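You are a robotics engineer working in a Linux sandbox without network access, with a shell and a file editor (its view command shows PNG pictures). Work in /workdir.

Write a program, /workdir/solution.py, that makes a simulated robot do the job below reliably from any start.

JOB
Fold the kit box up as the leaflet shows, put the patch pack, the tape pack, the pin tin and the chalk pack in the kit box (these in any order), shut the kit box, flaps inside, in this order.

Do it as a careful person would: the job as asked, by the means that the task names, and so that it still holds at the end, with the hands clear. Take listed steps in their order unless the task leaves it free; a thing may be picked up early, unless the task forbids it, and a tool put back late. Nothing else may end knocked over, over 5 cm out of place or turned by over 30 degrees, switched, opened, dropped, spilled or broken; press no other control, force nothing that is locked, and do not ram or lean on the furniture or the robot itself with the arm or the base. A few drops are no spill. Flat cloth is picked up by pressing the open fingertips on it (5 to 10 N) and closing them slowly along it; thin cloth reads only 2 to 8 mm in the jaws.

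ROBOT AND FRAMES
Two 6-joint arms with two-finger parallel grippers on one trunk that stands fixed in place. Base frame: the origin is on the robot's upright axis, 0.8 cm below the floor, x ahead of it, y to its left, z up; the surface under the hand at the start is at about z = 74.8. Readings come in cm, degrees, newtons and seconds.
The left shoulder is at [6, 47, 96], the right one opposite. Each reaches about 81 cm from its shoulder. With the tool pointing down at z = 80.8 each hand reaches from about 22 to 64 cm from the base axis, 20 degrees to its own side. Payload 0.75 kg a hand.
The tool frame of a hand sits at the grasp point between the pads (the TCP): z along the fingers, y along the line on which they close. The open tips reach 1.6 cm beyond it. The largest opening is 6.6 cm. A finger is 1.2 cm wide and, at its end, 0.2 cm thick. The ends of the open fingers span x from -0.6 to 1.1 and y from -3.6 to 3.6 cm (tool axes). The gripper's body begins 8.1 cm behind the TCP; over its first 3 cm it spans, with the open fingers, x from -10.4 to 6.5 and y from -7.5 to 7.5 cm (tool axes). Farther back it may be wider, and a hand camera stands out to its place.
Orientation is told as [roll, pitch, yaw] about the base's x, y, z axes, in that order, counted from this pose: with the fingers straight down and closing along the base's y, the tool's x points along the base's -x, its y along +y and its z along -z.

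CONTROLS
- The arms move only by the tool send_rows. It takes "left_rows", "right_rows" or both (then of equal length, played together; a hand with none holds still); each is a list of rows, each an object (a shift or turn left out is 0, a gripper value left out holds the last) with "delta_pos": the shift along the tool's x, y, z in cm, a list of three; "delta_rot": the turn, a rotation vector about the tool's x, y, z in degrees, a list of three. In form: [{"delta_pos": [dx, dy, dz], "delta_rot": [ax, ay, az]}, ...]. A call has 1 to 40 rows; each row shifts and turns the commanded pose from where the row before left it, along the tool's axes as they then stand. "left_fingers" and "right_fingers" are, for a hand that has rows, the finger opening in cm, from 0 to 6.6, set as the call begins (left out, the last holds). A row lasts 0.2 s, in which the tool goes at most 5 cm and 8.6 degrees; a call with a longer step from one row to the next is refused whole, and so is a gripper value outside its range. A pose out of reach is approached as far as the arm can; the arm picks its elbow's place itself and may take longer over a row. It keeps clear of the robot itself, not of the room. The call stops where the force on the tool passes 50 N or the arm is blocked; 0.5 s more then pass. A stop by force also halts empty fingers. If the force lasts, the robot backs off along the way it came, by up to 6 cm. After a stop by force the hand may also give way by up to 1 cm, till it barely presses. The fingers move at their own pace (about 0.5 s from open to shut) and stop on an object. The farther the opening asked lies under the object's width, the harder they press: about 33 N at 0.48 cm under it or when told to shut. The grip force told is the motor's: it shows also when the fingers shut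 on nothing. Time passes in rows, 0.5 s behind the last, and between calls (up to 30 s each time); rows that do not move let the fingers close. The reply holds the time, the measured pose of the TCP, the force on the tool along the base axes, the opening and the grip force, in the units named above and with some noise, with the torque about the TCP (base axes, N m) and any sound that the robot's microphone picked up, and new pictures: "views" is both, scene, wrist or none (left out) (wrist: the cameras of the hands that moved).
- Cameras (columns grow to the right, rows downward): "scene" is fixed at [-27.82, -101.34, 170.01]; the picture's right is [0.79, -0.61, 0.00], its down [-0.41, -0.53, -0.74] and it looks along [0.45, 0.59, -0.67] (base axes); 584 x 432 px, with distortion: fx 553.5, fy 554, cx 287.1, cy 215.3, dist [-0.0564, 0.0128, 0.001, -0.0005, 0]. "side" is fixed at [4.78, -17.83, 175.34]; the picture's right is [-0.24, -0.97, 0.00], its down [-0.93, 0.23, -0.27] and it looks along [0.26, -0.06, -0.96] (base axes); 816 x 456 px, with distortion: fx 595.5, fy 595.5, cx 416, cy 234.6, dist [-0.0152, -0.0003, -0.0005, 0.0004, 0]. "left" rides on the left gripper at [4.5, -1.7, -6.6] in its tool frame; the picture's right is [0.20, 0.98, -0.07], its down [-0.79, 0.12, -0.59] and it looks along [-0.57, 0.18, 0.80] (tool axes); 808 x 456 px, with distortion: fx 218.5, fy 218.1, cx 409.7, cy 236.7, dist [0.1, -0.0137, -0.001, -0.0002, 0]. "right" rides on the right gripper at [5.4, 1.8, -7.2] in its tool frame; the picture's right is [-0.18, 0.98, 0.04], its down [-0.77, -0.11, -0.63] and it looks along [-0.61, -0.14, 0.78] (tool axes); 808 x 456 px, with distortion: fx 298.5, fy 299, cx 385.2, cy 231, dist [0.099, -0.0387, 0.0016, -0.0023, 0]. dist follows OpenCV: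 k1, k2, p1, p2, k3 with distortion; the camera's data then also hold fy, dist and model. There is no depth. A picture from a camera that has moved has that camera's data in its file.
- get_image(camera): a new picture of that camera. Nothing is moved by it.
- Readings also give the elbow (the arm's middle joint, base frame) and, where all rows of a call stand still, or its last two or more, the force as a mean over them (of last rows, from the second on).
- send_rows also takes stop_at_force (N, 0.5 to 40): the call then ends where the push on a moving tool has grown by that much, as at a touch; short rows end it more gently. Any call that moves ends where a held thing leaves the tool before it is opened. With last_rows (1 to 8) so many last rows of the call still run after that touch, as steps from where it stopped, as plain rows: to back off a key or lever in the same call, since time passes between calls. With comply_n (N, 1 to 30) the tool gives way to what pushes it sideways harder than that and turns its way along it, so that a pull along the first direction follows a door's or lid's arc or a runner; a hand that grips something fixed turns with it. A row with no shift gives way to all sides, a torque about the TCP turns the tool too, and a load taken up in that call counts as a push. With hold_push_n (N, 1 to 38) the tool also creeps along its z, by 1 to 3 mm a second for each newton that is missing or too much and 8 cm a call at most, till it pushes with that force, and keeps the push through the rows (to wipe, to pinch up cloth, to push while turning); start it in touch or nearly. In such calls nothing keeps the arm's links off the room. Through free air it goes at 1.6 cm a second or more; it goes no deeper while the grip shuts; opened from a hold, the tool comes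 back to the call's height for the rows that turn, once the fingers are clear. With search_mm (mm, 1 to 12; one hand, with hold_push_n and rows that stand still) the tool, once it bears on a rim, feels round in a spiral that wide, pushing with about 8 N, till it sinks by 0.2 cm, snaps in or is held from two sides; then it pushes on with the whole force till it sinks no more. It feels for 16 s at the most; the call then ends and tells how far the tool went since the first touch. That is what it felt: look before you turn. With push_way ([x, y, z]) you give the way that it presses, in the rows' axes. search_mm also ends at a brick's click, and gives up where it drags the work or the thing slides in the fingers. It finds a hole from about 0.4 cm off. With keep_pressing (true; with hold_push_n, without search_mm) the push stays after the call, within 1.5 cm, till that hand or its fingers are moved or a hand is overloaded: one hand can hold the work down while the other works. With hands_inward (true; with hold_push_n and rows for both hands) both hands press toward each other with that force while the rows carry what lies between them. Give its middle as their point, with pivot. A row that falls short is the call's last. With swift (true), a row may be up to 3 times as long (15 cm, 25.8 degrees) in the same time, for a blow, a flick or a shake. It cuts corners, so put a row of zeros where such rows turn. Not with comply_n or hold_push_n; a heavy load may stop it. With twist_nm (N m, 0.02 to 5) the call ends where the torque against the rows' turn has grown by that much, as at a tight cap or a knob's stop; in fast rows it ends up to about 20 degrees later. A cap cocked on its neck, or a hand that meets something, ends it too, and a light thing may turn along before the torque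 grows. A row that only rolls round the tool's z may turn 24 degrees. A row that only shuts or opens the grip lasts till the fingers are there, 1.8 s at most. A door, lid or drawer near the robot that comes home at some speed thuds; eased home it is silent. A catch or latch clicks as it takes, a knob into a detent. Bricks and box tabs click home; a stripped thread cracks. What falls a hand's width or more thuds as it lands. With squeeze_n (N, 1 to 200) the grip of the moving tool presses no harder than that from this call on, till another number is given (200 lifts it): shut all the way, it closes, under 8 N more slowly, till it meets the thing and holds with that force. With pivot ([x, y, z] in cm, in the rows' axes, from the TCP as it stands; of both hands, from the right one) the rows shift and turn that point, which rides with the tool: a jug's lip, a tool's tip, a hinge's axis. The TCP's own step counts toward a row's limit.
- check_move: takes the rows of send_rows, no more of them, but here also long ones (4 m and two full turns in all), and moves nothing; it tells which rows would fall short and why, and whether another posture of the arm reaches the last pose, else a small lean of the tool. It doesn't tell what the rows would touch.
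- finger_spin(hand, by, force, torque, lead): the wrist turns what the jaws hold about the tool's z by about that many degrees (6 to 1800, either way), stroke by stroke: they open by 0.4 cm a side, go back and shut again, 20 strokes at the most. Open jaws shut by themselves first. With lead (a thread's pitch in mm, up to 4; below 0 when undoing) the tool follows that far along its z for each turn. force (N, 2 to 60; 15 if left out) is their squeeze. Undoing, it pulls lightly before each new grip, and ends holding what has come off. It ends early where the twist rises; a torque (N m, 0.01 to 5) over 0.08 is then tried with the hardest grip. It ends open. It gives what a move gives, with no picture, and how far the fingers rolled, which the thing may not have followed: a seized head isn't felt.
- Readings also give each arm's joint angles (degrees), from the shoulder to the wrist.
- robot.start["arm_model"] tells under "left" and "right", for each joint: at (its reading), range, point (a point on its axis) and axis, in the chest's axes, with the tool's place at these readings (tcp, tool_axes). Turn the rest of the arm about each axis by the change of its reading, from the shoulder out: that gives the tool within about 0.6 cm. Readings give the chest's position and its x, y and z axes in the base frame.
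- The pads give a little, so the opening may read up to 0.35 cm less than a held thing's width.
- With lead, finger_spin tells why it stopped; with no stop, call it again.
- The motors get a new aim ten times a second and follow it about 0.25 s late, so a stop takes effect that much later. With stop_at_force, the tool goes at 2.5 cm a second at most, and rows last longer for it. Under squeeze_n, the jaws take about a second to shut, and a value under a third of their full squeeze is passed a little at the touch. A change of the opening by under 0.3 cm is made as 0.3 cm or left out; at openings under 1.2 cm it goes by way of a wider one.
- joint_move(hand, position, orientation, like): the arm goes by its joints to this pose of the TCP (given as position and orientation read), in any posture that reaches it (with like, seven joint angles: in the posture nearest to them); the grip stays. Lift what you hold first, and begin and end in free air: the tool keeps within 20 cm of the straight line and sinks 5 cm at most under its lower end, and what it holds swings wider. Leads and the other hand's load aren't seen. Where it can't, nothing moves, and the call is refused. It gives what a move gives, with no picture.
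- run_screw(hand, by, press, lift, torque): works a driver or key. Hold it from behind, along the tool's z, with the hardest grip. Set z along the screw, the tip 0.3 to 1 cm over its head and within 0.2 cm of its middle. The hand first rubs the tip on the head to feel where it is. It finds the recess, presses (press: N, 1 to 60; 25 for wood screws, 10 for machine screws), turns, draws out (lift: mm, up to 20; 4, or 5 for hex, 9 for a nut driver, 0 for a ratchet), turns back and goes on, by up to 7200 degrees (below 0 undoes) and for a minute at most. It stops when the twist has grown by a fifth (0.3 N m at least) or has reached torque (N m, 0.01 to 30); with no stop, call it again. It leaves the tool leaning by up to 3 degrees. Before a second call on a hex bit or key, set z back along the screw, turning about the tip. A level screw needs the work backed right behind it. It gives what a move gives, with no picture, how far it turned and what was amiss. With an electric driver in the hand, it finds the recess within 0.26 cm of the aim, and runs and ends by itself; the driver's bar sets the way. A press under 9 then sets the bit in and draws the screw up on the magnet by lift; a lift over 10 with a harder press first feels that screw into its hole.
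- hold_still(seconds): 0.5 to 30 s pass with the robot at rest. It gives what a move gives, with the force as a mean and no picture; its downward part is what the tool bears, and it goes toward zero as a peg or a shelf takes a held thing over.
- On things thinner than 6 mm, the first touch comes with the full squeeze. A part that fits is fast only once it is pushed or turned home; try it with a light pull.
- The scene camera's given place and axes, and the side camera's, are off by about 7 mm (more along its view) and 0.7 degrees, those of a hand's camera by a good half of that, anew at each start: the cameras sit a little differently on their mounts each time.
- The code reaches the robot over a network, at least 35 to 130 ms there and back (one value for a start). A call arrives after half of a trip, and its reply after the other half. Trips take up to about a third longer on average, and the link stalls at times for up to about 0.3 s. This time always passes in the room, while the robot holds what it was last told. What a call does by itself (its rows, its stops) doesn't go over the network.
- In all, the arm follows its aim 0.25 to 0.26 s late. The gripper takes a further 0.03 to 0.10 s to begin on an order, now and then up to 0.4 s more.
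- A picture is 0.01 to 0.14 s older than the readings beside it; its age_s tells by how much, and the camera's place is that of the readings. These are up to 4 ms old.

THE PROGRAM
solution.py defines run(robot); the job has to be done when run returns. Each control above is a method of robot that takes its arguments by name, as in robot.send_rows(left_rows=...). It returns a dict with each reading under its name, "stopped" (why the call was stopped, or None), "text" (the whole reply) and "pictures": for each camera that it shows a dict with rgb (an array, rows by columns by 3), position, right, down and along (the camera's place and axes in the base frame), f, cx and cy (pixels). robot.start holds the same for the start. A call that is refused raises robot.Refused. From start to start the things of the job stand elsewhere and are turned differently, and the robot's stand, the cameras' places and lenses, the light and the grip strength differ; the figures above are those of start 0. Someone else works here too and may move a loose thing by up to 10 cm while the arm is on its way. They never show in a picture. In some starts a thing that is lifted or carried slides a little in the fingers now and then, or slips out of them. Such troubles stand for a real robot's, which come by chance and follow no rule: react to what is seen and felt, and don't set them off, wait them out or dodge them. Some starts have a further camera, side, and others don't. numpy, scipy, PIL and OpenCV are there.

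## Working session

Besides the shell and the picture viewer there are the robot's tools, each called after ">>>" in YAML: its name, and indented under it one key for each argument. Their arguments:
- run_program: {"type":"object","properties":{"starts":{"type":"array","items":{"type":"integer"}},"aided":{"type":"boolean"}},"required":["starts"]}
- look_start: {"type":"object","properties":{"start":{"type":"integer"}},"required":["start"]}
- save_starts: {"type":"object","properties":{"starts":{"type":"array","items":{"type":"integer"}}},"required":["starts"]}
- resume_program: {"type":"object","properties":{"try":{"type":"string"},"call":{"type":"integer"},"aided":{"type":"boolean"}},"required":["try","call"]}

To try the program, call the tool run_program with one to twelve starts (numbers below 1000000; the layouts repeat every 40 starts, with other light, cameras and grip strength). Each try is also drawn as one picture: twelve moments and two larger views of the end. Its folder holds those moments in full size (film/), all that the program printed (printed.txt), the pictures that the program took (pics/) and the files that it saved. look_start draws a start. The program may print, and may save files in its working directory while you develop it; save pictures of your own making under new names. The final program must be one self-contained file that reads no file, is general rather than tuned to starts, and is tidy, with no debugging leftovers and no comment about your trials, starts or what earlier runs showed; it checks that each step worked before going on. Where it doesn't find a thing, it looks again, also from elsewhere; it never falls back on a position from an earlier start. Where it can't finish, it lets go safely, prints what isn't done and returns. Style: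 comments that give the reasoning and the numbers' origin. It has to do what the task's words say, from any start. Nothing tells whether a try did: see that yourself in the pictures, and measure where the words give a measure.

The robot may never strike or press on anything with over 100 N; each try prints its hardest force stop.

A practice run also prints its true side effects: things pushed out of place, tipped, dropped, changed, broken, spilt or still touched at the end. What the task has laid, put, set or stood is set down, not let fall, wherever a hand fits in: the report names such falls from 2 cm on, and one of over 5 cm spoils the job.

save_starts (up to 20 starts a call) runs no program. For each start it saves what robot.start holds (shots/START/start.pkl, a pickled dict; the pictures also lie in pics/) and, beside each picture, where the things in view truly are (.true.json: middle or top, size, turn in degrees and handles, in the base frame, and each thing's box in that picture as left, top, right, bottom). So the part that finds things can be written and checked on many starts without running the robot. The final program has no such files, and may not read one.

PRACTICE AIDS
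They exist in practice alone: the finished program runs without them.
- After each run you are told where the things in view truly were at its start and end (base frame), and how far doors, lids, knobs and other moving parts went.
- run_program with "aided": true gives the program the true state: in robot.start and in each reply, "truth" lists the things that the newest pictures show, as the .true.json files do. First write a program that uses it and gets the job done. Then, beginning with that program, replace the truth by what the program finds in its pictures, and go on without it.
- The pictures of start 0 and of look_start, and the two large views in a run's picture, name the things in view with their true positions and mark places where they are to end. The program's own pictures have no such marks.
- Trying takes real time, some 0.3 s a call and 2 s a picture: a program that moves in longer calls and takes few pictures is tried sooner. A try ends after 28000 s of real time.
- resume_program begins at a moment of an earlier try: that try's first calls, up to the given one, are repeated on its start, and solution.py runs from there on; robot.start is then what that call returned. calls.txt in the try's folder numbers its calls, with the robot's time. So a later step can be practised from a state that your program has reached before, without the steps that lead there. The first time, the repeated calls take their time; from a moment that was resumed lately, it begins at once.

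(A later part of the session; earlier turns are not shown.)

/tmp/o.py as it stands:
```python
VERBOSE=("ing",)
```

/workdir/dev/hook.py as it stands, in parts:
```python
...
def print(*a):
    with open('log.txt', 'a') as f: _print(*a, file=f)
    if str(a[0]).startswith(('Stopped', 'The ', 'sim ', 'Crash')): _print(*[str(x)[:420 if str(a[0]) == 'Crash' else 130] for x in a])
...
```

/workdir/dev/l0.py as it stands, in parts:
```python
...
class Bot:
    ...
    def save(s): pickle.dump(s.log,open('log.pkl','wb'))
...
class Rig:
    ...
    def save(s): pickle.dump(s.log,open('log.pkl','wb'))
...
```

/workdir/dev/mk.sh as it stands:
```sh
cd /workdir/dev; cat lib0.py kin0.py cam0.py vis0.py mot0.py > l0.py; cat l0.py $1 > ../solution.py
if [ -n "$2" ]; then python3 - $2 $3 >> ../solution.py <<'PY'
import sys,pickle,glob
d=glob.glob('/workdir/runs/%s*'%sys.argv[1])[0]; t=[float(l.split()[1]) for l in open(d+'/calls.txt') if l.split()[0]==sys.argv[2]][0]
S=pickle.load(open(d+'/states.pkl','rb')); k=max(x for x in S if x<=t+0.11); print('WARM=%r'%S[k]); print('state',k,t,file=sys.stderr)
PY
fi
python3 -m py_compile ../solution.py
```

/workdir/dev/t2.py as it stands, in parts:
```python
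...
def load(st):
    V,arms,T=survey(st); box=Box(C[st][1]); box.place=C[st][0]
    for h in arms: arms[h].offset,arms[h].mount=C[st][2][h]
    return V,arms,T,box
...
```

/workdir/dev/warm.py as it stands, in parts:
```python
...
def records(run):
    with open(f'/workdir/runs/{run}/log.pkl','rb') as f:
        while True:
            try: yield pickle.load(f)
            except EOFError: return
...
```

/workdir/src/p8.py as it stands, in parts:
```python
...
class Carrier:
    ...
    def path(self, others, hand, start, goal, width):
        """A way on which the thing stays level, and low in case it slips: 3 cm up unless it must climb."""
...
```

```bash
cd /workdir && cat src/p9.py dev/hook.py dev/warm.py dev/sub.py src/mk.sh dev/lg.sh dev/sm.sh
```

```text
# ---------------------------------------------------------------- the job

# The leaflet's order. The sides stop at 135 degrees and the inner wall at 125; the wings are
# left springy so that they will grip the side walls; the tuck flap has to end past square.
STEPS = [
    Crease("far side", 0, peak=137, least=74), Crease("near side", 0, peak=137, least=74),
    Crease("inner", 0, peak=130, least=67),
    Ear("far", "back"), Ear("near", "back"), Ear("far", "front"), Ear("near", "front"),
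    LiftFront(), RollFront(),
    Crease("near wing", -22.7, peak=105, least=50), Crease("far wing", -22.7, peak=105, least=50),
    Crease("tuck", 0, peak=172, least=96), RaiseLid(),
    # Front row first: its things are held along Y, where the back row would be in the fingers' way.
    Pack("tape pack", (-2.75, 2.9, 0)), Pack("pin tin", (4.5, 2.6, 0)),
    Pack("patch pack", (-3.0, -3.0, 0)), Pack("chalk pack", (3.7, -3.3, 90)),
    WingsIn(), TuckIn(), Shut()]

# Fingertip x and y, tilt and heading of views that cover both arms' reach, from above the leaflet's top.
OVERVIEW = {"left": ((27, 5, 0, -10), (38, 12, 18, -20), (40, 30, 18, 0), (27, 33, 0, 10)),
            "right": ((27, -10, 0, 10), (38, -15, 18, 0), (40, -45, 12, -15), (27, -55, 0, -15), (27, -33, 0, 0))}


class Job:
    """Goes through the steps, with a look at the box after each."""

    def __init__(self, robot):
        self.drive, self.scene = Drive(robot), Scene()
        self.box, self.pilot = self.scene.box, Pilot(self.drive, self.scene)
        self.planner = None
        self.left_to_do = list(STEPS)

    # ---- what the steps are made of

    def move(self, hand, *poses, **options):
        self.drive.move(hand, *map(self.box.to_world, poses), **options)

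    def approach(self, hand, pose, fingers, height=None):
        """Go above a pose, clear of the walls, and make sure that the box is still where it was."""
        above = shifted(pose, UP * (height or 9 - pose[0][2]))
        view = self.pilot.view_from(hand, self.box.to_world(above), fingers)
        self.pilot.at_work.add(hand)
        if was_moved(view, self.box):
            raise Setback("the box was moved")
        return view

    def press(self, hand, pose, fingers, newtons):
        self.approach(hand, pose, fingers)
        self.drive.press(hand, self.box.to_world(pose), newtons)

    def pinch(self, hand, pose, newtons):
        self.move(hand, shifted(pose, -pose[1][:, 2] * 4.5), pose)
        self.drive.settle(hand)
        self.drive.move(hand, fingers=0, squeeze_n=newtons, still=6)
        if self.drive.opening(hand) < 0.1:
            raise Setback(f"the {hand} hand shut on nothing")

    def let_go(self):
        """Open what grips and lift the working hands off; the one that pins the card comes last."""
        for hand in sorted(self.pilot.at_work, key=lambda h: self.drive.arms[h].force.any()):
            for _ in range(3):
                try:
                    if self.drive.opening(hand) > 0.1 and self.drive.reply[hand + "_gripper_force"] > 3:
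                        self.drive.move(hand, fingers=self.drive.opening(hand) + 2, still=2)
                    self.drive.rise(hand, max(2, self.box.table + 9 - self.drive.aim(hand)[0][2]))
                    break
                except Setback as setback:
                    print(f"  while letting go, {setback}")
        self.pilot.at_work.clear()

    # ---- looking

    def overview(self, shift=(0, 0, 0)):
        return [self.pilot.view_from(hand, (np.array([x, y, 110.0]) + shift, leaning(heading, tilt, heading)))
                for hand in HANDS for x, y, tilt, heading in OVERVIEW[hand]]

    def calibrated_views(self):
        """Find the blank and calibrate both arms on it; None if its outline does not fit them all."""
        for arm in self.drive.arms.values():
            arm.offset, arm.mount = np.zeros(6), camera_mount(self.drive.robot.start, arm.hand)
        self.scene.room, self.scene.things = None, {}
        views = self.overview()
        self.box.place = np.array([38.0, -15, 0])   # middle of the search: the right arm's half of the table
        search_place([view for view in views if view.arm.hand == "right"], self.box, 24, 60)
        calibrate(views, self.box, self.drive.arms.values())
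        self.scene.map(views)
        near = UP * np.array([[10], [17], [24]])
        for hand, y, count in (("right", -16, 3), ("right", 2, 7), ("left", 5, 8)):
            poses = self.pilot.viewpoints(hand, carried_by(self.box.pose(), EY * y)[0], near)
            views += [self.pilot.view_from(hand, pose) for pose in most_varied(hand, poses, count)]
        return views if calibrate(views, self.box, self.drive.arms.values()) > 0.55 else None

    def survey(self):
        """Calibrate, find the things, map the table and plan where to work."""
        views = self.calibrated_views() or self.calibrated_views()
        if not views:
            raise Setback("the flat blank was not found in the pictures")
        self.scene.find(views)
        for name in SIZES:
            if name not in self.scene.things:
                self.look_for(name)
        self.scene.map(views)
        self.planner = Planner(self.scene, STEPS)

    def views_of(self, target, hands):
        """A steep view of a point by each hand named, each from another side."""
        views, sights = [], []
        for hand in hands:
            arm = self.drive.arms[hand]
            above_fingertips = carried_by(arm.mount, np.array([0, -8.5, 27]))   # as the picture has it
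            poses = self.pilot.viewpoints(hand, target, above_fingertips)
            if poses:
                ways = np.array([unit(target - point - axes @ arm.mount[0]) for point, axes in poses])
                costs = np.array([norm(inverse(hand, pose)[0] - arm.q) for pose in poses])
                costs += 12 * np.maximum(0, ways[:, 2] + cos(35))
                costs += sum(15 * np.maximum(0, ways @ sight - cos(45)) for sight in sights)
                views.append(self.pilot.view_from(hand, poses[costs.argmin()]))
                sights.append(ways[costs.argmin()])
        return views

    def look(self, hands, scans=()):
        """Measure the box again: its place, and the creases that may have been bent."""
        box, cloud = self.box, folded_edges(self.box.angles)[0]
        panels = [name for scan in scans for name in scan] or ["floor"]
        middles = [cloud[EDGE_PANEL == list(PANELS).index(name)].mean(axis=0) for name in panels]
        target = carried_by(box.pose(), 0.75 * np.mean(middles, axis=0))[0]
        before = box.place, dict(box.angles)
        views = self.views_of(target, (list(hands) * 2)[:2])
        if track(views, box, scans, 2.5) < 0.45:   # look again, and farther afield
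            views, outcomes = self.views_of(target, ("right", "left", "right")), []
            for reach in (2.5, 6, 13):
                box.place, box.angles = before[0], dict(before[1])
                outcomes.append((track(views, box, scans, reach) - reach / 200, box.place, box.angles))
            _, box.place, box.angles = max(outcomes, key=lambda outcome: outcome[0])
        return views

    def look_for(self, name):
        """A thing is not where it was: look round that spot, then over the whole table."""
        last = self.scene.things.get(name)
        if last and self.scene.find(self.views_of(last.middle, HANDS), name, within=15):
            return
        if not any(self.scene.find(self.overview(shift), name) for shift in ((0, 0, 0), (2, 7, -3))):
            raise Setback(f"the {name} is nowhere to be seen")

    # ---- doing

    def make_ready(self, step):
        """Bring the box to its place for a step, after setting aside the things in its way."""
        places = self.planner.places(self.left_to_do)
        moving, lane = self.planner.moving(), np.linspace(self.box.place, places[0], 8)
        has_to_move = norm(places[0] - self.box.place) > 0
        for name, thing in sorted(self.scene.things.items(), key=lambda item: -item[1].middle[1]):
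            if (has_to_move and moving.covers(lane, thing).any()
                    or step.peak and self.planner.options[step].covers(places[:1], thing).any()):
                print(f"  setting the {name} aside")
                set_aside(self, name, self.planner.needed_ground(self.left_to_do, places))
                self.let_go()
        if has_to_move:
            print(f"  moving the box to {places[0].tolist()}")
            (grip,), _ = moving.best(lane)
            self.move_box(grip, lane)
            self.let_go()
            self.look([grip.hand])

    def move_box(self, grip, lane):
        hand, pose, drive = grip.hand, grip.poses[0], self.drive
        if grip.choice == "pinch":
            self.approach(hand, pose, 3.5)
            self.pinch(hand, pose, 25)
        else:
            self.press(hand, pose, OPEN, 14)
        path = []
        for self.box.place in lane:
            path.append(self.box.to_world(pose))
        if grip.choice == "pinch":   # 3 mm up, so that the soft arm never bears on the table
            drive.move(hand, *[shifted(p, UP * 0.3) for p in path], path[-1], step=1, degrees=3)
            return
        for goal in path[1:]:        # friction holds the soft arm back; aim ahead by as much
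            drive.keep_push(hand, 14)
            drive.move(hand, shifted(goal, (drive.aim(hand)[0] - drive.at(hand)[0]) * (1, 1, 0)), step=0.6)
        drive.move(hand, path[-1])

    def carry_out(self, step):
        """Repeat a step till a look shows it done; each extra round is judged a little more mildly."""
        for attempt in range(step.rounds + 4):
            hands, went_well = HANDS, False
            try:
                self.make_ready(step)
                parts, _ = self.planner.options[step].best(self.box.place)
                hands = [part.hand for part in parts]
                step.run(self, *parts)
                went_well = True
            except Setback as setback:
                print(f"  {setback}")
            if went_well:
                self.box.angles.update(step.result)
            if self.pilot.at_work or not went_well:
                self.let_go()
                self.look(hands, step.scans)
            if step.shortfall(self.scene) <= 2 * max(0, attempt + 1 - step.rounds) and (went_well or step.result):
                return
        raise Setback(f"{step.name} did not succeed")

    def run(self):
        self.survey()
        while self.left_to_do:
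            print(self.left_to_do[0].name)
            self.carry_out(self.left_to_do[0])
            self.left_to_do.pop(0)


def run(robot):
    job = Job(robot)
    try:
        job.run()
        print("The kit box is folded, packed and shut.")
    except (Setback, robot.Refused) as trouble:
        print(f"Stopped: {trouble}. Not done: {'; '.join(step.name for step in job.left_to_do)}.")
    job.let_go()
    for hand in HANDS:
        try:
            job.pilot.park(hand)
        except Setback as setback:
            print(f"The {hand} hand stays where it is: {setback}.")


# ======== dev hook
import pickle, time, zlib, base64, os, traceback
np.set_printoptions(precision=1, suppress=True, linewidth=200)
USE_TRUTH = globals().get('USE_TRUTH', False)
VERBOSE = globals().get('VERBOSE', ())
WARM = globals().get('WARM')
STOP_AFTER = globals().get('STOP_AFTER')
_print = print
def print(*a):
    with open('log.txt', 'a') as f: _print(*a, file=f)
    if str(a[0]).startswith(('Stopped', 'The ', 'sim ', 'Crash')): _print(*[str(x)[:420 if str(a[0]) == 'Crash' else 130] for x in a])
TN = {'front': 'front wall', 'rim': 'wall top', 'inner': 'inner wall', 'back': 'back wall', 'lid': 'lid', 'tuck': 'lid flap'}
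for a, b in (('far', 'left'), ('near', 'right')):
    TN.update({a + ' side': b + ' side', a + ' front ear': b + ' front ear', a + ' back ear': b + ' back ear', a + ' wing': b + ' lid wing'})
def short(n): return ''.join(w[0] for w in n.split()) if ' ' in n else n[:2]
TRUTH, LOG, LAST = {}, {}, {}
def true_angles(): return {n: TRUTH['kit box ' + t]['now'] for n, t in TN.items() if 'kit box ' + t in TRUTH}
def dump(kind, data):
    with open('log.pkl', 'ab') as f: pickle.dump((kind, data), f)
def packed_views(views):
    return [dict({k: v for k, v in w.__dict__.items() if k in ('q', 'focal', 'centre')}, arm=w.arm.hand, rgb=cv2.imencode('.png', w.rgb)[1], clear=cv2.imencode('.png', w.clear)[1]) for w in views]
def arms_state(job): return {h: (a.offset, a.mount, list(a.mat_colours)) for h, a in job.drive.arms.items()}
_take = Drive.take
def take(self, reply):
    _take(self, reply); TRUTH.update({t['name']: dict(t, t=reply['t']) for t in reply.get('truth') or []})
    for l in reply['text'].split('\n'):
        if l.startswith('heard'): print('   [%d] %s' % (reply['t'], l))
Drive.take = take
def peek(job):
    if 'truth' in job.drive.robot.start or TRUTH:
        r = job.drive.robot.get_image(camera='side' if 'side' in LOG.get('cams', ()) else 'scene')
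        TRUTH.update({t['name']: dict(t, t=job.drive.reply['t']) for t in r.get('truth') or []})
def changed():
    A = true_angles(); s = ' '.join('%s=%d' % (short(n), v) for n, v in A.items() if abs(v - LAST.get(n, 0)) > 2.5)
    LAST.update({n: v for n, v in A.items() if abs(v - LAST.get(n, 0)) > 2.5}); return s
_move, _wait = Drive.move_both, Drive.wait
def report(d, tag, hands):
    job = LOG['job']
    if job.left_to_do and job.pilot.at_work and any(v in job.left_to_do[0].name for v in VERBOSE):
        peek(job); B = job.box.pose()[1]
        print('     ', tag, *['%s %s e%s F%s w%.2f/%d' % (h[0], job.box.to_box(d.at(h)[0]), (d.at(h)[0] - d.aim(h)[0]) @ B, np.round(np.array(d.reply[h + '_wrist_force']) @ B).astype(int), d.opening(h), d.reply[h + '_gripper_force']) for h in hands], changed())
def move_both(self, paths, *a, **k): _move(self, paths, *a, **k); LOG['hands'] = list(paths); report(self, 'm', paths)
def wait(self, s): _wait(self, s); report(self, 'w', LOG['hands'])
Drive.move_both, Drive.wait = move_both, wait
_track = track
def track(views, box, scans, reach):
    job = LOG['job']; before = (box.place.copy(), dict(box.angles), box.table); creases = [n for s in scans for n in s]
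    if reach < 3:
        peek(job)
        dump('look', dict(views=packed_views(views), arms=arms_state(job), before=before, creases=creases, truth=dict(TRUTH), t=job.drive.reply['t'], step=job.left_to_do[0].name if job.left_to_do else 'end', things={n: tuple(t) for n, t in job.scene.things.items()}))
    A = true_angles(); share = _track(views, box, scans, reach)
    fresh = lambda n: '' if TRUTH['kit box ' + TN[n]]['t'] > job.drive.reply['t'] - 12 else '?'
    print('   [%d] look%s %.2f %s d%s' % (job.drive.reply['t'], '' if reach < 3 else reach, share, box.place, box.place - before[0]), *['%s=%d%s' % (short(n), box.angles[n], '(%d%s)' % (A[n], fresh(n)) if n in A else '') for n in creases], '|', *[c for c in changed().split() if c.split('=')[0] not in map(short, creases)])
    return share
_find = Scene.find
def find(self, views, *a, **k):
    job = LOG['job']; before = {n: tuple(t) for n, t in self.things.items()}; r = _find(self, views, *a, **k)
    print('   find', a, k, r, *[(n[:2], t.middle[:2], round(t.heading), round(float(t.length), 1), round(float(t.width), 1), 'd', (t.middle - before[n][0])[:2] if n in before else None) for n, t in self.things.items() if a and n == a[0]])
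    if 1: dump('find', dict(args=(a, k), views=packed_views(views), arms=arms_state(job), before=(self.box.place.copy(), dict(self.box.angles), self.box.table), things=before, truth=dict(TRUTH), t=job.drive.reply['t']))
    return r
Scene.find = find
_cal = calibrate
def calibrate(*a):
    r = _cal(*a); print('   calibrate %.2f' % r); return r
_was = was_moved
def was_moved(view, box):
    job = LOG['job']; dump('near', dict(views=packed_views([view]), arms=arms_state(job), before=(box.place.copy(), dict(box.angles), box.table), truth=dict(TRUTH), t=job.drive.reply['t'], step=job.left_to_do[0].name))
    return _was(view, box)
def save_state(job):
    S = job.scene; room = dict(S.room.__dict__); room['distance'] = np.packbits(room['distance'] <= 0), room['distance'].shape
    dump('state', dict(t=job.drive.reply['t'], left=len(job.left_to_do), name=job.left_to_do[0].name, arms={h: a.__dict__ for h, a in job.drive.arms.items()}, box=S.box.__dict__, things={n: tuple(t) for n, t in S.things.items()}, packed={n: tuple(t) for n, t in S.packed.items()}, room=room, cams=LOG['cams'], reply={k: v for k, v in job.drive.reply.items() if k not in ('pictures', 'truth')}))
def load_scene(S, W):
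    S.box.__dict__.update(W['box']); S.things = {n: Thing(*t) for n, t in W['things'].items()}
    S.packed = {n: Thing(*t) for n, t in W['packed'].items()}; S.room = Room.__new__(Room); S.room.__dict__.update(W['room']); bits, shape = S.room.distance; solid = np.unpackbits(bits)[:np.prod(shape)].reshape(shape) > 0
    S.room.distance = np.float32(ndimage.distance_transform_edt(~solid) - ndimage.distance_transform_edt(solid))
_carry = Job.carry_out
def carry_out(self, step):
    save_state(self); _carry(self, step)
    if STOP_AFTER and STOP_AFTER in step.name: self.left_to_do.pop(0); save_state(self); raise SystemError('dev stop')
Job.carry_out = carry_out
_init = Job.__init__
def init(self, robot):
    LOG['job'] = self; LOG['cams'] = list(robot.start.get('pictures') or ())
    if not WARM: return _init(self, robot)
    W = min(pickle.loads(zlib.decompress(base64.b64decode(WARM))), key=lambda w: sum(norm(np.subtract(w['reply'][h + '_position'], robot.start[h + '_position'])) for h in HANDS)); LOG['cams'] = W['cams']
    Arm.__init__ = lambda s, hand, reply: s.__dict__.update({'shut': False, **W['arms'][hand]})
    _init(self, robot); self.drive.reply = W['reply']; load_scene(self.scene, W); self.left_to_do = STEPS[[s.name for s in STEPS].index(W['name']):]
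    def survey(): self.planner = Planner(self.scene, self.left_to_do)
    self.survey = survey
Job.__init__ = init
_run = run
def run(robot):
    t0 = time.time()
    try: _run(robot)
    except SystemError as e: print(e)
    except Exception: print(traceback.format_exc()); print('Crash', traceback.format_exc()[-400:])
    print('sim %d real %d' % (LOG['job'].drive.reply['t'], time.time() - t0))
# usage: python3 dev/warm.py RUN[,RUN..] "step substring" ['VERBOSE=("x",)' ...]  -> writes /tmp/o.py, builds, prints call numbers
import sys, pickle, zlib, base64, os
def records(run):
    with open(f'/workdir/runs/{run}/log.pkl','rb') as f:
        while True:
            try: yield pickle.load(f)
            except EOFError: return
if __name__=='__main__':
    all_=[]
    for run in sys.argv[1].split(','):
        run,_,name=run.partition(':'); name=name or sys.argv[2]
        W=[d for k,d in records(run) if k=='state' and name in d['name']][0]; all_.append(W)
        calls=[l.split() for l in open(f'/workdir/runs/{run}/calls.txt') if l[0].isdigit()]
        n=[int(c[0]) for c in calls if c[3]!='get_image' and float(c[1])<=W['t']+0.15][-1]
        print(run,'call',n,'t',W['t'],W['name'])
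    open('/tmp/o.py','w').write('\n'.join(sys.argv[3:])+'\nWARM=%r\n'%base64.b64encode(zlib.compress(pickle.dumps(all_),9)))
    os.system('sh /workdir/src/mk.sh /tmp/o.py dev/hook.py')
def sub(f,a,b):
    f='/workdir/'+(f if '/' in f else f'src/{f}.py'); s=open(f).read(); assert s.count(a)==1,(f,a,s.count(a)); open(f,'w').write(s.replace(a,b))
def between(f,a,b,new):
    f='/workdir/'+(f if '/' in f else f'src/{f}.py'); s=open(f).read(); assert s.count(a)==1,(f,a,s.count(a)); i=s.index(a); j=s.index(b,i+1) if b else len(s); open(f,'w').write(s[:i]+new+s[j:])
# usage: sh src/mk.sh [hook.py ...]
cd /workdir; cat src/p1.py src/p2.py src/p3.py src/p4.py src/p5.py src/p6.py src/p7.py src/p8.py src/p9.py "$@" > solution.py; python3 -m py_compile solution.py
# sh dev/lg.sh RUN "from" "to"  -> compact log section
awk "/^$3/{if(p)exit} /^$2/{p=1} p" /workdir/runs/$1/log.txt | sed 's/^ *//; s/  */ /g; s/\[ /[/g; s/ \]/]/g; s/-0\.\([] ]\)/0\1/g; s/\.\([] ]\)/\1/g; s/\([^0-9]\)0\./\1./g' | cut -c1-170
# sh dev/sm.sh RUN ["from" ["to"]] -> log without the moves
sh /workdir/dev/lg.sh $1 "${2:- *[a-z]}" "${3:-zzz}" | grep -v -E '^[mw] [lr] \[' | sed 's/np.float64//g; s/array//g; s/folding up the //; s/turning in the //; s/ |$//; s/ | $//' | cut -c1-150
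```

```bash
cd /workdir && cat dev/off.py dev/t8.py dev/t6.py dev/t7.py | cut -c1-260; ls runs | tail -30 | tr '\n' ' '; df -h /workdir | tail -1
```

```text
# offline helpers: load src + pickled views
import pickle,types,sys,glob,time,os
for p in '123456789':
    if os.path.exists(f'/workdir/src/p{p}.py'): exec(compile(open(f'/workdir/src/p{p}.py').read(),f'/workdir/src/p{p}.py','exec'))
np.set_printoptions(precision=2,suppress=True,linewidth=170)
def mkviews(D,arms):
    V=[]
    for d in D:
        v=View.__new__(View); v.__dict__.update(d); v.arm=arms[d['arm']]
        if v.rgb.ndim<3: v.rgb=cv2.imdecode(v.rgb,1); v.clear=cv2.imdecode(v.clear,0)
        v.note_mat()
        V.append(v)
    return V
def survey(st):
    D,M,T=pickle.load(open(f'/workdir/runs/044_start{st}/views.pkl','rb'))
    arms={h:types.SimpleNamespace(hand=h,offset=np.zeros(6),mount=M[h],mat_colours=[]) for h in HANDS}
    return mkviews(D,arms),arms,T
def tile(ims,cols,name='m'):
    ims=list(ims); ims+=[ims[0]*0]*(-len(ims)%cols)
    cv2.imwrite(f'/workdir/pics/{name}.png',np.vstack([np.hstack(ims[k:k+cols]) for k in range(0,len(ims),cols)])[...,::-1])
ST=(40,53,44,66,74,51)
_solve=Arm.solve
def solve(self,pose):
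    q,room=inverse(self.hand,pose)
    if room<-0.5: print('  REACH',np.degrees(q).round(),pose[0],[f.name for f in __import__('traceback').extract_stack()[-7:-2]])
    return _solve(self,pose)
Arm.solve=solve
_plan=Carrier.plan
def plan(self):
    p=_plan(self)
    if os.environ.get('V'): print(' plan',self.name,p.hand,p.pick[0],p.pick[1][:,2],p.target,round(p.strain,1))
    return p
Carrier.plan=plan
_travel=Pilot.travel
def travel(self,hand,pose,fingers=None):
    try: _travel(self,hand,pose,fingers)
    except Setback:
        for q in (self.drive.arms[hand].q,inverse(hand,pose)[0]):
            c,r=arm_spheres(hand,q,OPEN); S=self.scene; G=np.array([S.room.gap(c),S.card_and_things().query(c)[0],c[:,2]-S.box.table])-r
            print(' WAY',G.min(1),G.argmin(1),round(self.gap(hand,[q],OPEN),1),round(self.route(hand,pose,OPEN)[0],1))
        raise
Pilot.travel=travel
sys.path.insert(0,'/workdir/dev')
from warm import records
TN = {'front': 'front wall', 'rim': 'wall top', 'inner': 'inner wall', 'back': 'back wall', 'lid': 'lid', 'tuck': 'lid flap'}
for a, b in (('far', 'left'), ('near', 'right')):
    TN.update({a + ' side': b + ' side', a + ' front ear': b + ' front ear', a + ' back ear': b + ' back ear', a + ' wing': b + ' lid wing'})
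def short(n): return ''.join(w[0] for w in n.split()) if ' ' in n else n[:2]
def unpack(d):
    arms={h:types.SimpleNamespace(hand=h,offset=a[0],mount=a[1],mat_colours=list(a[2])) for h,a in d['arms'].items()}
    V=mkviews(d['views'],arms); box=Box(d['before'][2]); box.place=d['before'][0].copy(); box.angles=dict(d['before'][1])
    A={n:d['truth']['kit box '+t]['now'] for n,t in TN.items() if 'kit box '+t in d['truth']}
    return V,box,A
def drawn(v,box,scale=0.6,outline=True):
    im=v.rgb.copy(); im[v.clear==0]//=2
    if outline:
        for p in v.pixels(carried_by(box.pose(),silhouette(v,box)[1])): cv2.circle(im,tuple(np.clip(p,-999,9999).astype(int).tolist()),2,(255,0,255),-1)
    return cv2.resize(im,None,fx=scale,fy=scale,interpolation=cv2.INTER_AREA)
# things finder on the logged surveys: python3 dev/t8.py 'glob' [draw]
exec(open('/workdir/dev/off.py').read())
ims=[]
for run in sorted(os.path.basename(p) for g in sys.argv[1].split(',') for p in glob.glob('/workdir/runs/'+g)):
    F=[]
    for k,d in records(run):
        if k=='find' and len(d['views'])>15: F=[d]; break
    if not F: continue
    d=F[0]; V,box,A=unpack(d); S=Scene(); S.box=box; S.find(V)
    print(run,*['%s:%s'%(n[:2],'%.1f %.1fx%.1f'%(norm((S.things[n].middle-d['truth'][n]['centre'])[:2]),S.things[n].length,S.things[n].width) if n in S.things else 'NONE') for n in SIZES])
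    if 'draw' in sys.argv:
        c=np.array(d['truth']['pin tin']['centre']); sh=votes(V,['pin tin'],0.2,[box.table+2.1])['pin tin']; i,j=((c[:2]-MAP_LOW)/0.2).astype(int)
        ims.append(cv2.resize(np.dstack([np.uint8(sh[i-20:i+20,j-20:j+20]*255)]*3),(160,160),interpolation=0)); n=0
        for v in sorted(V,key=lambda v:-unit(v.pose()[0]-c)[2]):
            p=v.pixels(c[None]); 
            if sample(v.clear,p)[0] and n<5: n+=1; ims.append(cv2.resize(cv2.getRectSubPix(v.rgb,(80,80),tuple(p[0].tolist())),(160,160)))
        ims+=[ims[0]*0]*(5-n)
if ims: tile(ims,6)
# tracker evaluation on logged looks: python3 dev/t6.py 'glob' [step substr]
exec(open('/workdir/dev/off.py').read())
from multiprocessing import Pool
cv2.setNumThreads(1)
BY={s.name:s for s in STEPS}
def one(run):
    out=[]
    for k,d in records(run):
        if k!='look' or len(d['views'])>2: continue
        if not d['creases'] or d['step'] not in BY or not any(x in d['step'] for x in sys.argv[2:] or ['']): continue
        V,box,A=unpack(d)
        st=BY[d['step']]; C=[n for s in st.scans for n in s]; T=d['truth']['kit box']; tp=np.array([*T['centre'][:2],wrapped(T['yaw']-180)])
        if norm((box.place-tp)[:2])>4: box.place=tp.copy()
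        box.angles.update(A); box.angles.update(st.result); p0=box.place.copy(); t0=time.time()
        sh=track(V,box,st.scans,2.5)
        fresh={n:d['truth']['kit box '+TN[n]]['t']>d['t']-6 for n in C if n in A}
        out.append((run[1:3]+'_'+run.split('start')[1],int(d['t']),d['step'],sh,{n:(box.angles[n],A[n],fresh[n]) for n in C if n in A},box.place-p0,time.time()-t0))
    return out
runs=sorted(os.path.basename(p) for g in sys.argv[1].split(',') for p in glob.glob('/workdir/runs/'+g))
R=sum(Pool(2).map(one,runs,1),[]); E={}
for r in R:
    for n,(a,b,f) in r[4].items():
        if f: E.setdefault((r[2].split()[0][:4],n.split()[-1]),[]).append((a-b,f'{r[0]}@{r[1]}:{a:.0f}/{b:.0f}'))
for k,v in E.items():
    e=np.array([x[0] for x in v]); print(*k,len(e),'med %.1f'%np.median(e),'p80 %.1f'%np.percentile(abs(e),80),'bad',sum(abs(e)>6),*[x[1] for x in sorted(v,key=lambda x:-abs(x[0])) if abs(x[0])>6][:6])
print('share',np.percentile([r[3] for r in R],[0,5,20,50]),'time',np.percentile([r[6] for r in R],[50,100]),*['%s@%d:%.2f'%(r[0],r[1],r[3]) for r in R if r[3]<.45][:8])
# near views: refit place from the single view. python3 dev/t7.py RUN [step]
exec(open('/workdir/dev/off.py').read())
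ims=[]
for k,d in records(sys.argv[1]):
    if k!='near' or not any(x in d['step'] for x in sys.argv[2:] or ['']): continue
    V,box,A=unpack(d); box.angles.update(A); p0=box.place.copy(); B=box.pose()[1]
    ims.append(drawn(V[0],box,0.8))
    def apply(x): box.place=p0+x
    sh=fit_edges(V,box,apply,np.array([.5,.5,1.5]),(4,3,2,1.3,.8,.6))
    print(int(d['t']),d['step'],V[0].arm.hand,round(sh,2),(box.place-p0)@B)
tile(ims[:4],2)
044_start75 045_start40 045_start44 045_start51 045_start66 046_start40 046_start44 046_start51 046_start66 047_start66 048_start66 049_start66 050_start105 050_start113 050_start43 050_start48 050_start57 050_start70 050_start80 050_start91 051_start105 052_start105 053_start122 053_start123 053_start124 053_start125 053_start126 053_start127 053_start129 053_start130 /dev/vda        252G   11G   71G  13% /
```

```bash
cd /workdir && sh dev/lg.sh 053_start130 "bringing" "zzz" | head -70
```

```text
bringing the lid's wings inside
moving the box to [36.0, -2.0, -37.5]
m l [0 8 3.3] e[0 .1 0] F[0 -1 1] w3.56/0 
m l [0 8 3] e[0 .1 -.3] F[-2 3 3] w.85/23 
m l [-.1 7.8 3.2] e[-.1 0 -.1] F[-3 1 0] w.85/23 
m l [-.1 7.8 3.2] e[-.1 0 -.1] F[-4 1 2] w2.84/0 ri=76
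m l [0 7.9 9] e[0 0 0] F[1 -1 -2] w2.84/0 
[1964] look .41 [35.8 -1.8 -38] d[-.2 .2 -.5] |
[1981] look .49 [35.9 -1.8 -38] d[-.1 .2 -.5] |
[1981] look6 .50 [35.9 -1.8 -38] d[-.1 .2 -.5] |
[1981] look13 .49 [35.9 -1.8 -38] d[-.1 .2 -.5] |
m l [-14.6 -16 16.1] e[-.2 -.2 -.1] F[-3 4 0] w.00/25 
m r [7.7 -12.4 15] e[.9 -.1 -.1] F[5 4 0] w.00/25 l [-7.4 -13.2 14.8] e[-.7 -.5 -.3] F[-7 4 0] w.00/25 ba=39 fw=102 nw=101
m r [7.5 5 8.4] e[.8 .7 2.1] F[1 -8 19] w.00/25 l [-6.6 4.3 6.2] e[.1 .4 0] F[1 0 2] w.00/25 li=60 tu=100 fw=63 nbe=116 nw=83
w r [7.5 5.2 8.4] e[.8 .8 2.1] F[2 -2 17] w.00/25 l [-6.7 4.4 6.1] e[.1 .5 -.1] F[1 1 2] w.00/25 nbe=122
m r [10.9 5 7.7] e[-.6 .7 1.4] F[-3 -1 10] w.00/25 l [-11.5 4 6.2] e[0 .1 0] F[3 -2 -2] w.00/26 tu=109
m l [-11.6 4 9] e[-.1 .1 0] F[0 -1 -4] w.00/25 nbe=118
m r [11.6 4.4 9.3] e[.1 .1 .3] F[2 7 -2] w.00/26 ba=44 nbe=93 nw=64
[2032] look .64 [36.9 -1.9 -41.7] d[1 0 -3.8] ba=46(44) li=32(31) tu=68(37) fw=63(63) nw=63(64) |
m l [-14.4 -14.9 16.2] e[0 .2 -.2] F[-4 4 0] w.00/20 
m r [8.3 -11.6 15.1] e[1.5 -.1 0] F[6 5 -1] w.02/0 l [-7.5 -12.5 14.7] e[-.7 -.6 -.4] F[-10 4 0] w.00/20 ba=41 fw=97 nw=104
m r [7.3 5.1 8.3] e[.6 .8 2] F[3 -2 17] w.07/0 l [-6.9 3.9 6.1] e[-.1 0 -.1] F[1 0 1] w.00/20 tu=94 fbe=108 fw=83 nbe=109 nw=90
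w r [7.3 5.2 8.3] e[.6 .9 2] F[1 -2 18] w.07/0 l [-6.9 3.9 6.1] e[-.1 0 -.1] F[1 -1 2] w.00/19 fbe=114 nbe=114 nw=85
m r [11.3 4.5 6.7] e[-.2 .2 .4] F[0 0 4] w.00/25 l [-11.5 4.1 6.2] e[-.1 .2 0] F[4 -1 -1] w.00/20 tu=105 nbe=95
m l [-11.5 4 9] e[0 .1 0] F[0 1 -4] w.00/20 
m r [11.4 4.2 9.1] e[0 -.1 .1] F[1 1 -3] w.00/25 tu=62
[2078] look .20 [38.8 -2.3 -48.4] d[1.8 -.4 -6.7] ba=83(45) li=75(33) tu=0(38) fw=63(64) nw=48(64) | fbe=93 nbe=93
[2093] look .11 [38.7 -2.4 -47.2] d[1.8 -.6 -5.4] ba=70(45) li=8(33) tu=64(38) fw=87(64) nw=87(64) |
[2093] look6 .65 [41.1 -3.6 -68] d[4.2 -1.7 -26.3] ba=44(45) li=33(33) tu=37(38) fw=66(64) nw=61(64) |
[2093] look13 .15 [35.5 -8.2 -75.7] d[-1.5 -6.4 -33.9] ba=90(45) li=24(33) tu=73(38) fw=84(64) nw=75(64) |
moving the box to [36.0, -2.0, -37.5]
m r [8.8 0 3.3] e[.1 0 0] F[-1 1 2] w3.49/0 
m r [8.8 0 3] e[0 0 -.3] F[1 -2 2] w.18/33 
m r [8.8 -.3 3.2] e[.1 -.3 -.1] F[0 -5 0] w.18/32 
m r [8.9 -.3 3.2] e[.2 -.3 -.1] F[1 -4 0] w2.18/0 
m r [8.8 -.2 8.9] e[.1 -.2 -.1] F[0 0 -3] w2.18/0 
[2142] look .61 [36.1 -2.2 -37.8] d[.1 -.2 -.3] |
m l [-14.4 -15.6 16.2] e[0 -.3 -.1] F[0 0 1] w.00/23 
m r [8.3 -11.8 14.9] e[1.5 -.2 0] F[8 4 -1] w.00/25 l [-7.7 -12.9 14.5] e[-1 -.9 -.4] F[-10 5 1] w.00/23 ba=41 li=34 fw=96 nw=101
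m r [8.6 4.7 8.1] e[1.9 .4 1.8] F[1 -14 19] w.00/25 l [-6.7 3.5 6.6] e[0 -.4 .3] F[-3 1 8] w.00/24 in=103 li=56 tu=95 fw=92 ns=90 nbe=105 nw=97
w r [8.7 4.8 7.7] e[2 .5 1.5] F[4 -3 12] w.00/25 l [-6.8 4 6.3] e[0 .1 0] F[-3 2 4] w.00/23 fbe=114 nbe=114
m r [11.3 4.9 7.6] e[-.2 .6 1.3] F[-2 -1 9] w.00/25 l [-11.5 4 6.2] e[0 .1 0] F[4 -2 -2] w.00/23 tu=73 fbe=117 nbe=118 nw=91
m l [-11.5 4 9] e[0 .1 0] F[0 0 -3] w.00/23 fw=88
m r [11.5 4.2 9] e[.1 -.1 0] F[1 1 -3] w.00/25 tu=38 fbe=93 nw=84
[2190] look .67 [37 0 -35.8] d[.9 2.2 2.1] ba=46(45) li=33(33) tu=37(38) fw=66(64) nw=67(64) | nbe=93
m l [-14.4 -14.8 16.3] e[0 .1 -.1] F[-3 4 0] w.00/23 
m r [8.4 -11.4 15] e[1.6 -.1 -.1] F[8 4 -1] w.00/25 l [-7.7 -12.5 14.6] e[-.9 -.7 -.4] F[-9 4 1] w.00/23 ba=42 fw=95 nw=101
m r [8.7 4.5 7.9] e[2 .2 1.7] F[1 -14 15] w.00/26 l [-6.6 3.5 6.6] e[.1 -.4 .4] F[-3 -1 8] w.00/23 li=56 tu=95 fs=90 fw=92 nbe=103 nw=98
w r [8.8 4.7 7.8] e[2 .4 1.5] F[4 -3 11] w.00/25 l [-6.6 3.8 6.4] e[.1 -.1 .2] F[-4 1 5] w.00/23 nbe=109
m r [11.2 4.9 7.6] e[-.3 .6 1.3] F[-2 -3 9] w.00/26 l [-11.3 4 6.2] e[.1 .1 0] F[5 -2 -3] w.00/24 tu=73 fbe=115 nbe=116 nw=94
m l [-11.6 4 9] e[-.1 .1 0] F[0 1 -3] w.00/23 fw=88
m r [11.4 4.2 9.1] e[-.1 -.1 .1] F[-1 1 -2] w.00/25 tu=38 fbe=93 nw=86
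[2235] look .64 [37.4 3.1 -27.4] d[.4 3.1 8.4] ba=43(46) li=37(33) tu=33(38) fw=65(64) nw=67(64) | nbe=93
moving the box to [36.0, -2.0, -37.5]
m l [-8.9 0 3.2] e[-.1 0 -.1] F[0 -1 1] w3.55/0 
m l [-8.9 .1 3] e[-.1 .1 -.3] F[2 0 2] w.20/32 
m l [-9 .2 3.1] e[-.2 .2 -.2] F[-6 3 0] w.18/33 
m l [-9 .2 3.1] e[-.2 .2 -.2] F[0 1 -1] w2.18/0 
m l [-8.9 0 9] e[-.1 0 0] F[1 0 -3] w2.18/0 
[2261] look .48 [35.6 -1.6 -37] d[-.4 .4 .5] |
m l [-14.5 -15 16.2] e[0 -.1 -.1] F[-3 3 -1] w.00/23 
m r [8.3 -11.2 14.8] e[1.5 -.1 -.1] F[6 4 -2] w.00/13 l [-7.8 -12.5 14.5] e[-1 -.9 -.4] F[-9 5 1] w.00/23 ba=42 fw=96 nw=99
m r [8.4 4.7 7.6] e[1.6 .4 1.3] F[1 -6 12] w.00/14 l [-6.6 3.6 7.1] e[.1 -.3 .9] F[-13 4 19] w.00/23 li=56 tu=66 nbe=112
w r [8.5 4.9 7.3] e[1.7 .6 1.1] F[3 2 9] w.00/13 l [-6.6 3.9 6.9] e[.2 0 .7] F[-7 4 13] w.00/23 nbe=103
m r [11.4 4.8 7.2] e[-.1 .5 .9] F[-2 -2 7] w.00/13 l [-11.4 3.9 6.3] e[0 0 .1] F[4 -2 -2] w.00/23 fw=89 nbe=108 nw=91
m l [-11.5 3.9 9] e[-.1 0 0] F[0 -1 -3] w.00/23 fbe=102 fw=86 nw=87
m r [11.4 4.2 9] e[0 -.1 0] F[0 1 -3] w.00/13 tu=38 fbe=93
[2305] look .65 [36 .8 -32.6] d[.4 2.5 4.4] ba=38(45) li=40(33) tu=35(38) fw=69(64) nw=70(64) | nbe=93
Stopped: bringing the lid's wings inside did not succeed Not done: bringing the lid's wings inside; bending the tuck flap in; shutting the lid.
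sim 2319 real 2288
```

```bash
cd /workdir && ls runs/053_start130 runs/053_start130/pics | tail -12; ls runs/053_start130/pics | wc -l; awk '$2>1990 && $2<2030' runs/053_start130/calls.txt | cut -c1-100 | head -40; cat dev/mont.py
```

```text
989_side.json
989_side.png
991_side.json
991_side.png
993_side.json
993_side.png
995_side.json
995_side.png
997_side.json
997_side.png
999_side.json
999_side.png
1494
1420 1991.3 s send_rows
1421 1992.1 s joint_move
1422 1992.9 s send_rows
1423 1999.0 s send_rows
1424 1999.8 s joint_move
1425 2000.6 s send_rows
1426 2000.7 s get_image
1427 2004.5 s send_rows
1428 2004.5 s get_image
1429 2011.1 s send_rows
1430 2011.2 s get_image
1431 2019.8 s hold_still
1432 2019.8 s get_image
1433 2021.6 s send_rows
1434 2021.7 s get_image
1435 2023.3 s send_rows
1436 2023.3 s get_image
1437 2024.9 s send_rows
1438 2025.0 s get_image
1439 2027.1 s send_rows
1440 2027.9 s joint_move
1441 2028.6 s send_rows
import sys,glob
from PIL import Image, ImageDraw
def mont(files,out,cols=2,w=800):
    ims=[Image.open(f).convert('RGB') for f in files]
    h=int(w*ims[0].size[1]/ims[0].size[0])
    M=Image.new('RGB',(w*cols,h*((len(ims)+cols-1)//cols)))
    for j,(im,f) in enumerate(zip(ims,files)):
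        s=min(w/im.size[0],h/im.size[1]); im=im.resize((int(im.size[0]*s),int(im.size[1]*s)),Image.LANCZOS)
        ImageDraw.Draw(im).text((3,3),f.split('/')[-1],fill=(255,255,0))
        M.paste(im,((j%cols)*w,(j//cols)*h))
    M.save(out)
if __name__=='__main__':
    mont(sys.argv[3:],'/workdir/pics/m.png',int(sys.argv[1]),int(sys.argv[2]))
```

```bash
cd /workdir && ls runs/053_start130/pics | grep -E '^14(2[6-9]|3[0-8])' | tr '\n' ' '; python3 - <<'E'
from PIL import Image
import glob
fs=[f'/workdir/runs/053_start130/pics/{n}_side.png' for n in (1426,1428,1432,1434)]
import os
fs=[f for f in fs if os.path.exists(f)]
print(fs)
if fs:
    ims=[Image.open(f) for f in fs]; print(ims[0].size)
    M=Image.new('RGB',(816*2,456*2))
    for i,im in enumerate(ims): M.paste(im,((i%2)*816,(i//2)*456))
    M.save('/workdir/pics/m.png')
E
```

```text
1427_left.json 1427_left.png 1430_side.json 1430_side.png 1432_side.json 1432_side.png 1434_side.json 1434_side.png 1435_left.json 1435_left.png 1437_left.json 1437_left.png 1438_side.json 1438_side.png ['/workdir/runs/053_start130/pics/1432_side.png', '/workdir/runs/053_start130/pics/1434_side.png']
(816, 456)
```

View /workdir/pics/m.png

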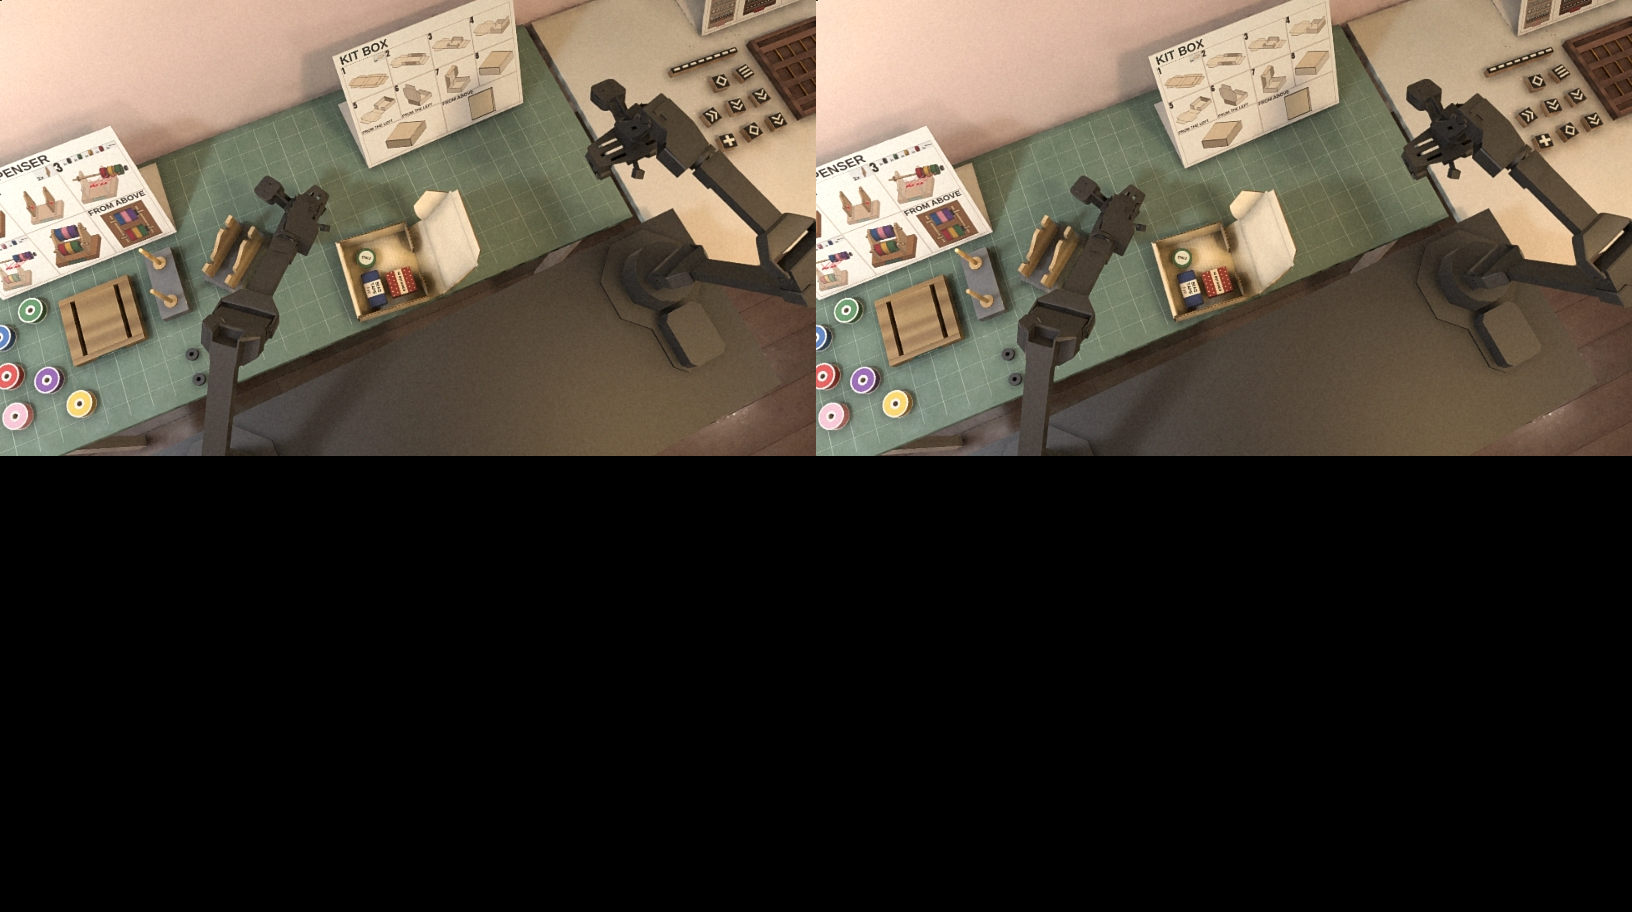

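```bash
cd /workdir && cat runs/053_start130/pics/1432_side.json | head -c 600; echo; cat > dev/pk.py <<'E'
# peek pictures (side/scene) between two sim times: python3 dev/pk.py RUN t0 t1 [cols] [every]
import sys,glob,json,os,numpy as np
from PIL import Image,ImageDraw
sys.path.insert(0,'/workdir/dev')
from warm import records
run,t0,t1=sys.argv[1],float(sys.argv[2]),float(sys.argv[3]); cols=int((sys.argv[4:] or [3])[0]); ev=int((sys.argv[5:] or [1])[0])
calls=[l.split() for l in open(f'/workdir/runs/{run}/calls.txt') if l[0].isdigit()]
T=[float(c[1]) for c in calls if c[3]=='get_image']
F=sorted([f for f in glob.glob(f'/workdir/runs/{run}/pics/*_s*.png')],key=lambda f:int(os.path.basename(f).split('_')[0]))
n=min(len(T),len(F)); P=[(t,f) for t,f in zip(T[-n:],F[-n:]) if t0<=t<=t1][::ev]
c=[d['box'] for k,d in records(run) if k=='state' and d['t']<=t1][-1]; c=np.array([*c['place'][:2],c['table']+6])
for k,d in records(run):
    if k in('look','near') and d['t']<=t0+10: c[:2]=d['before'][0][:2]
W=400; M=Image.new('RGB',(W*cols,W*-(-len(P)//cols)))
for i,(t,f) in enumerate(P):
    J=json.load(open(f[:-3]+'json')); v=c-J['position']; z=v@J['along']; u=J['cx']+J['f']*(v@J['right'])/z; w=J['cy']+J['f']*(v@J['down'])/z; r=J['f']*22/z
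    im=Image.open(f).convert('RGB').crop((int(u-r),int(w-r),int(u+r),int(w+r))).resize((W,W),Image.LANCZOS); ImageDraw.Draw(im).text((3,3),str(t),fill=(255,255,0)); M.paste(im,(i%cols*W,i//cols*W))
M.save('/workdir/pics/m.png'); print(len(T),len(F),[t for t,f in P])
E
python3 dev/pk.py 053_start130 2000 2026
```

```text
{"position": [1.67, 11.75, 207.52], "right": [-0.4247, -0.9053, 0.0], "down": [-0.86, 0.4034, -0.3126], "along": [0.283, -0.1328, -0.9499], "f": 606.0, "cx": 407.1, "cy": 228.9, "fy": 606.1, "dist": [-0.0598, 0.0044, 0.001, 0.0003, 0], "model": "radial", "age_s": 0.127}
574 576 [2000.7, 2004.5, 2011.2, 2019.8, 2021.7, 2023.3, 2025.0]
```

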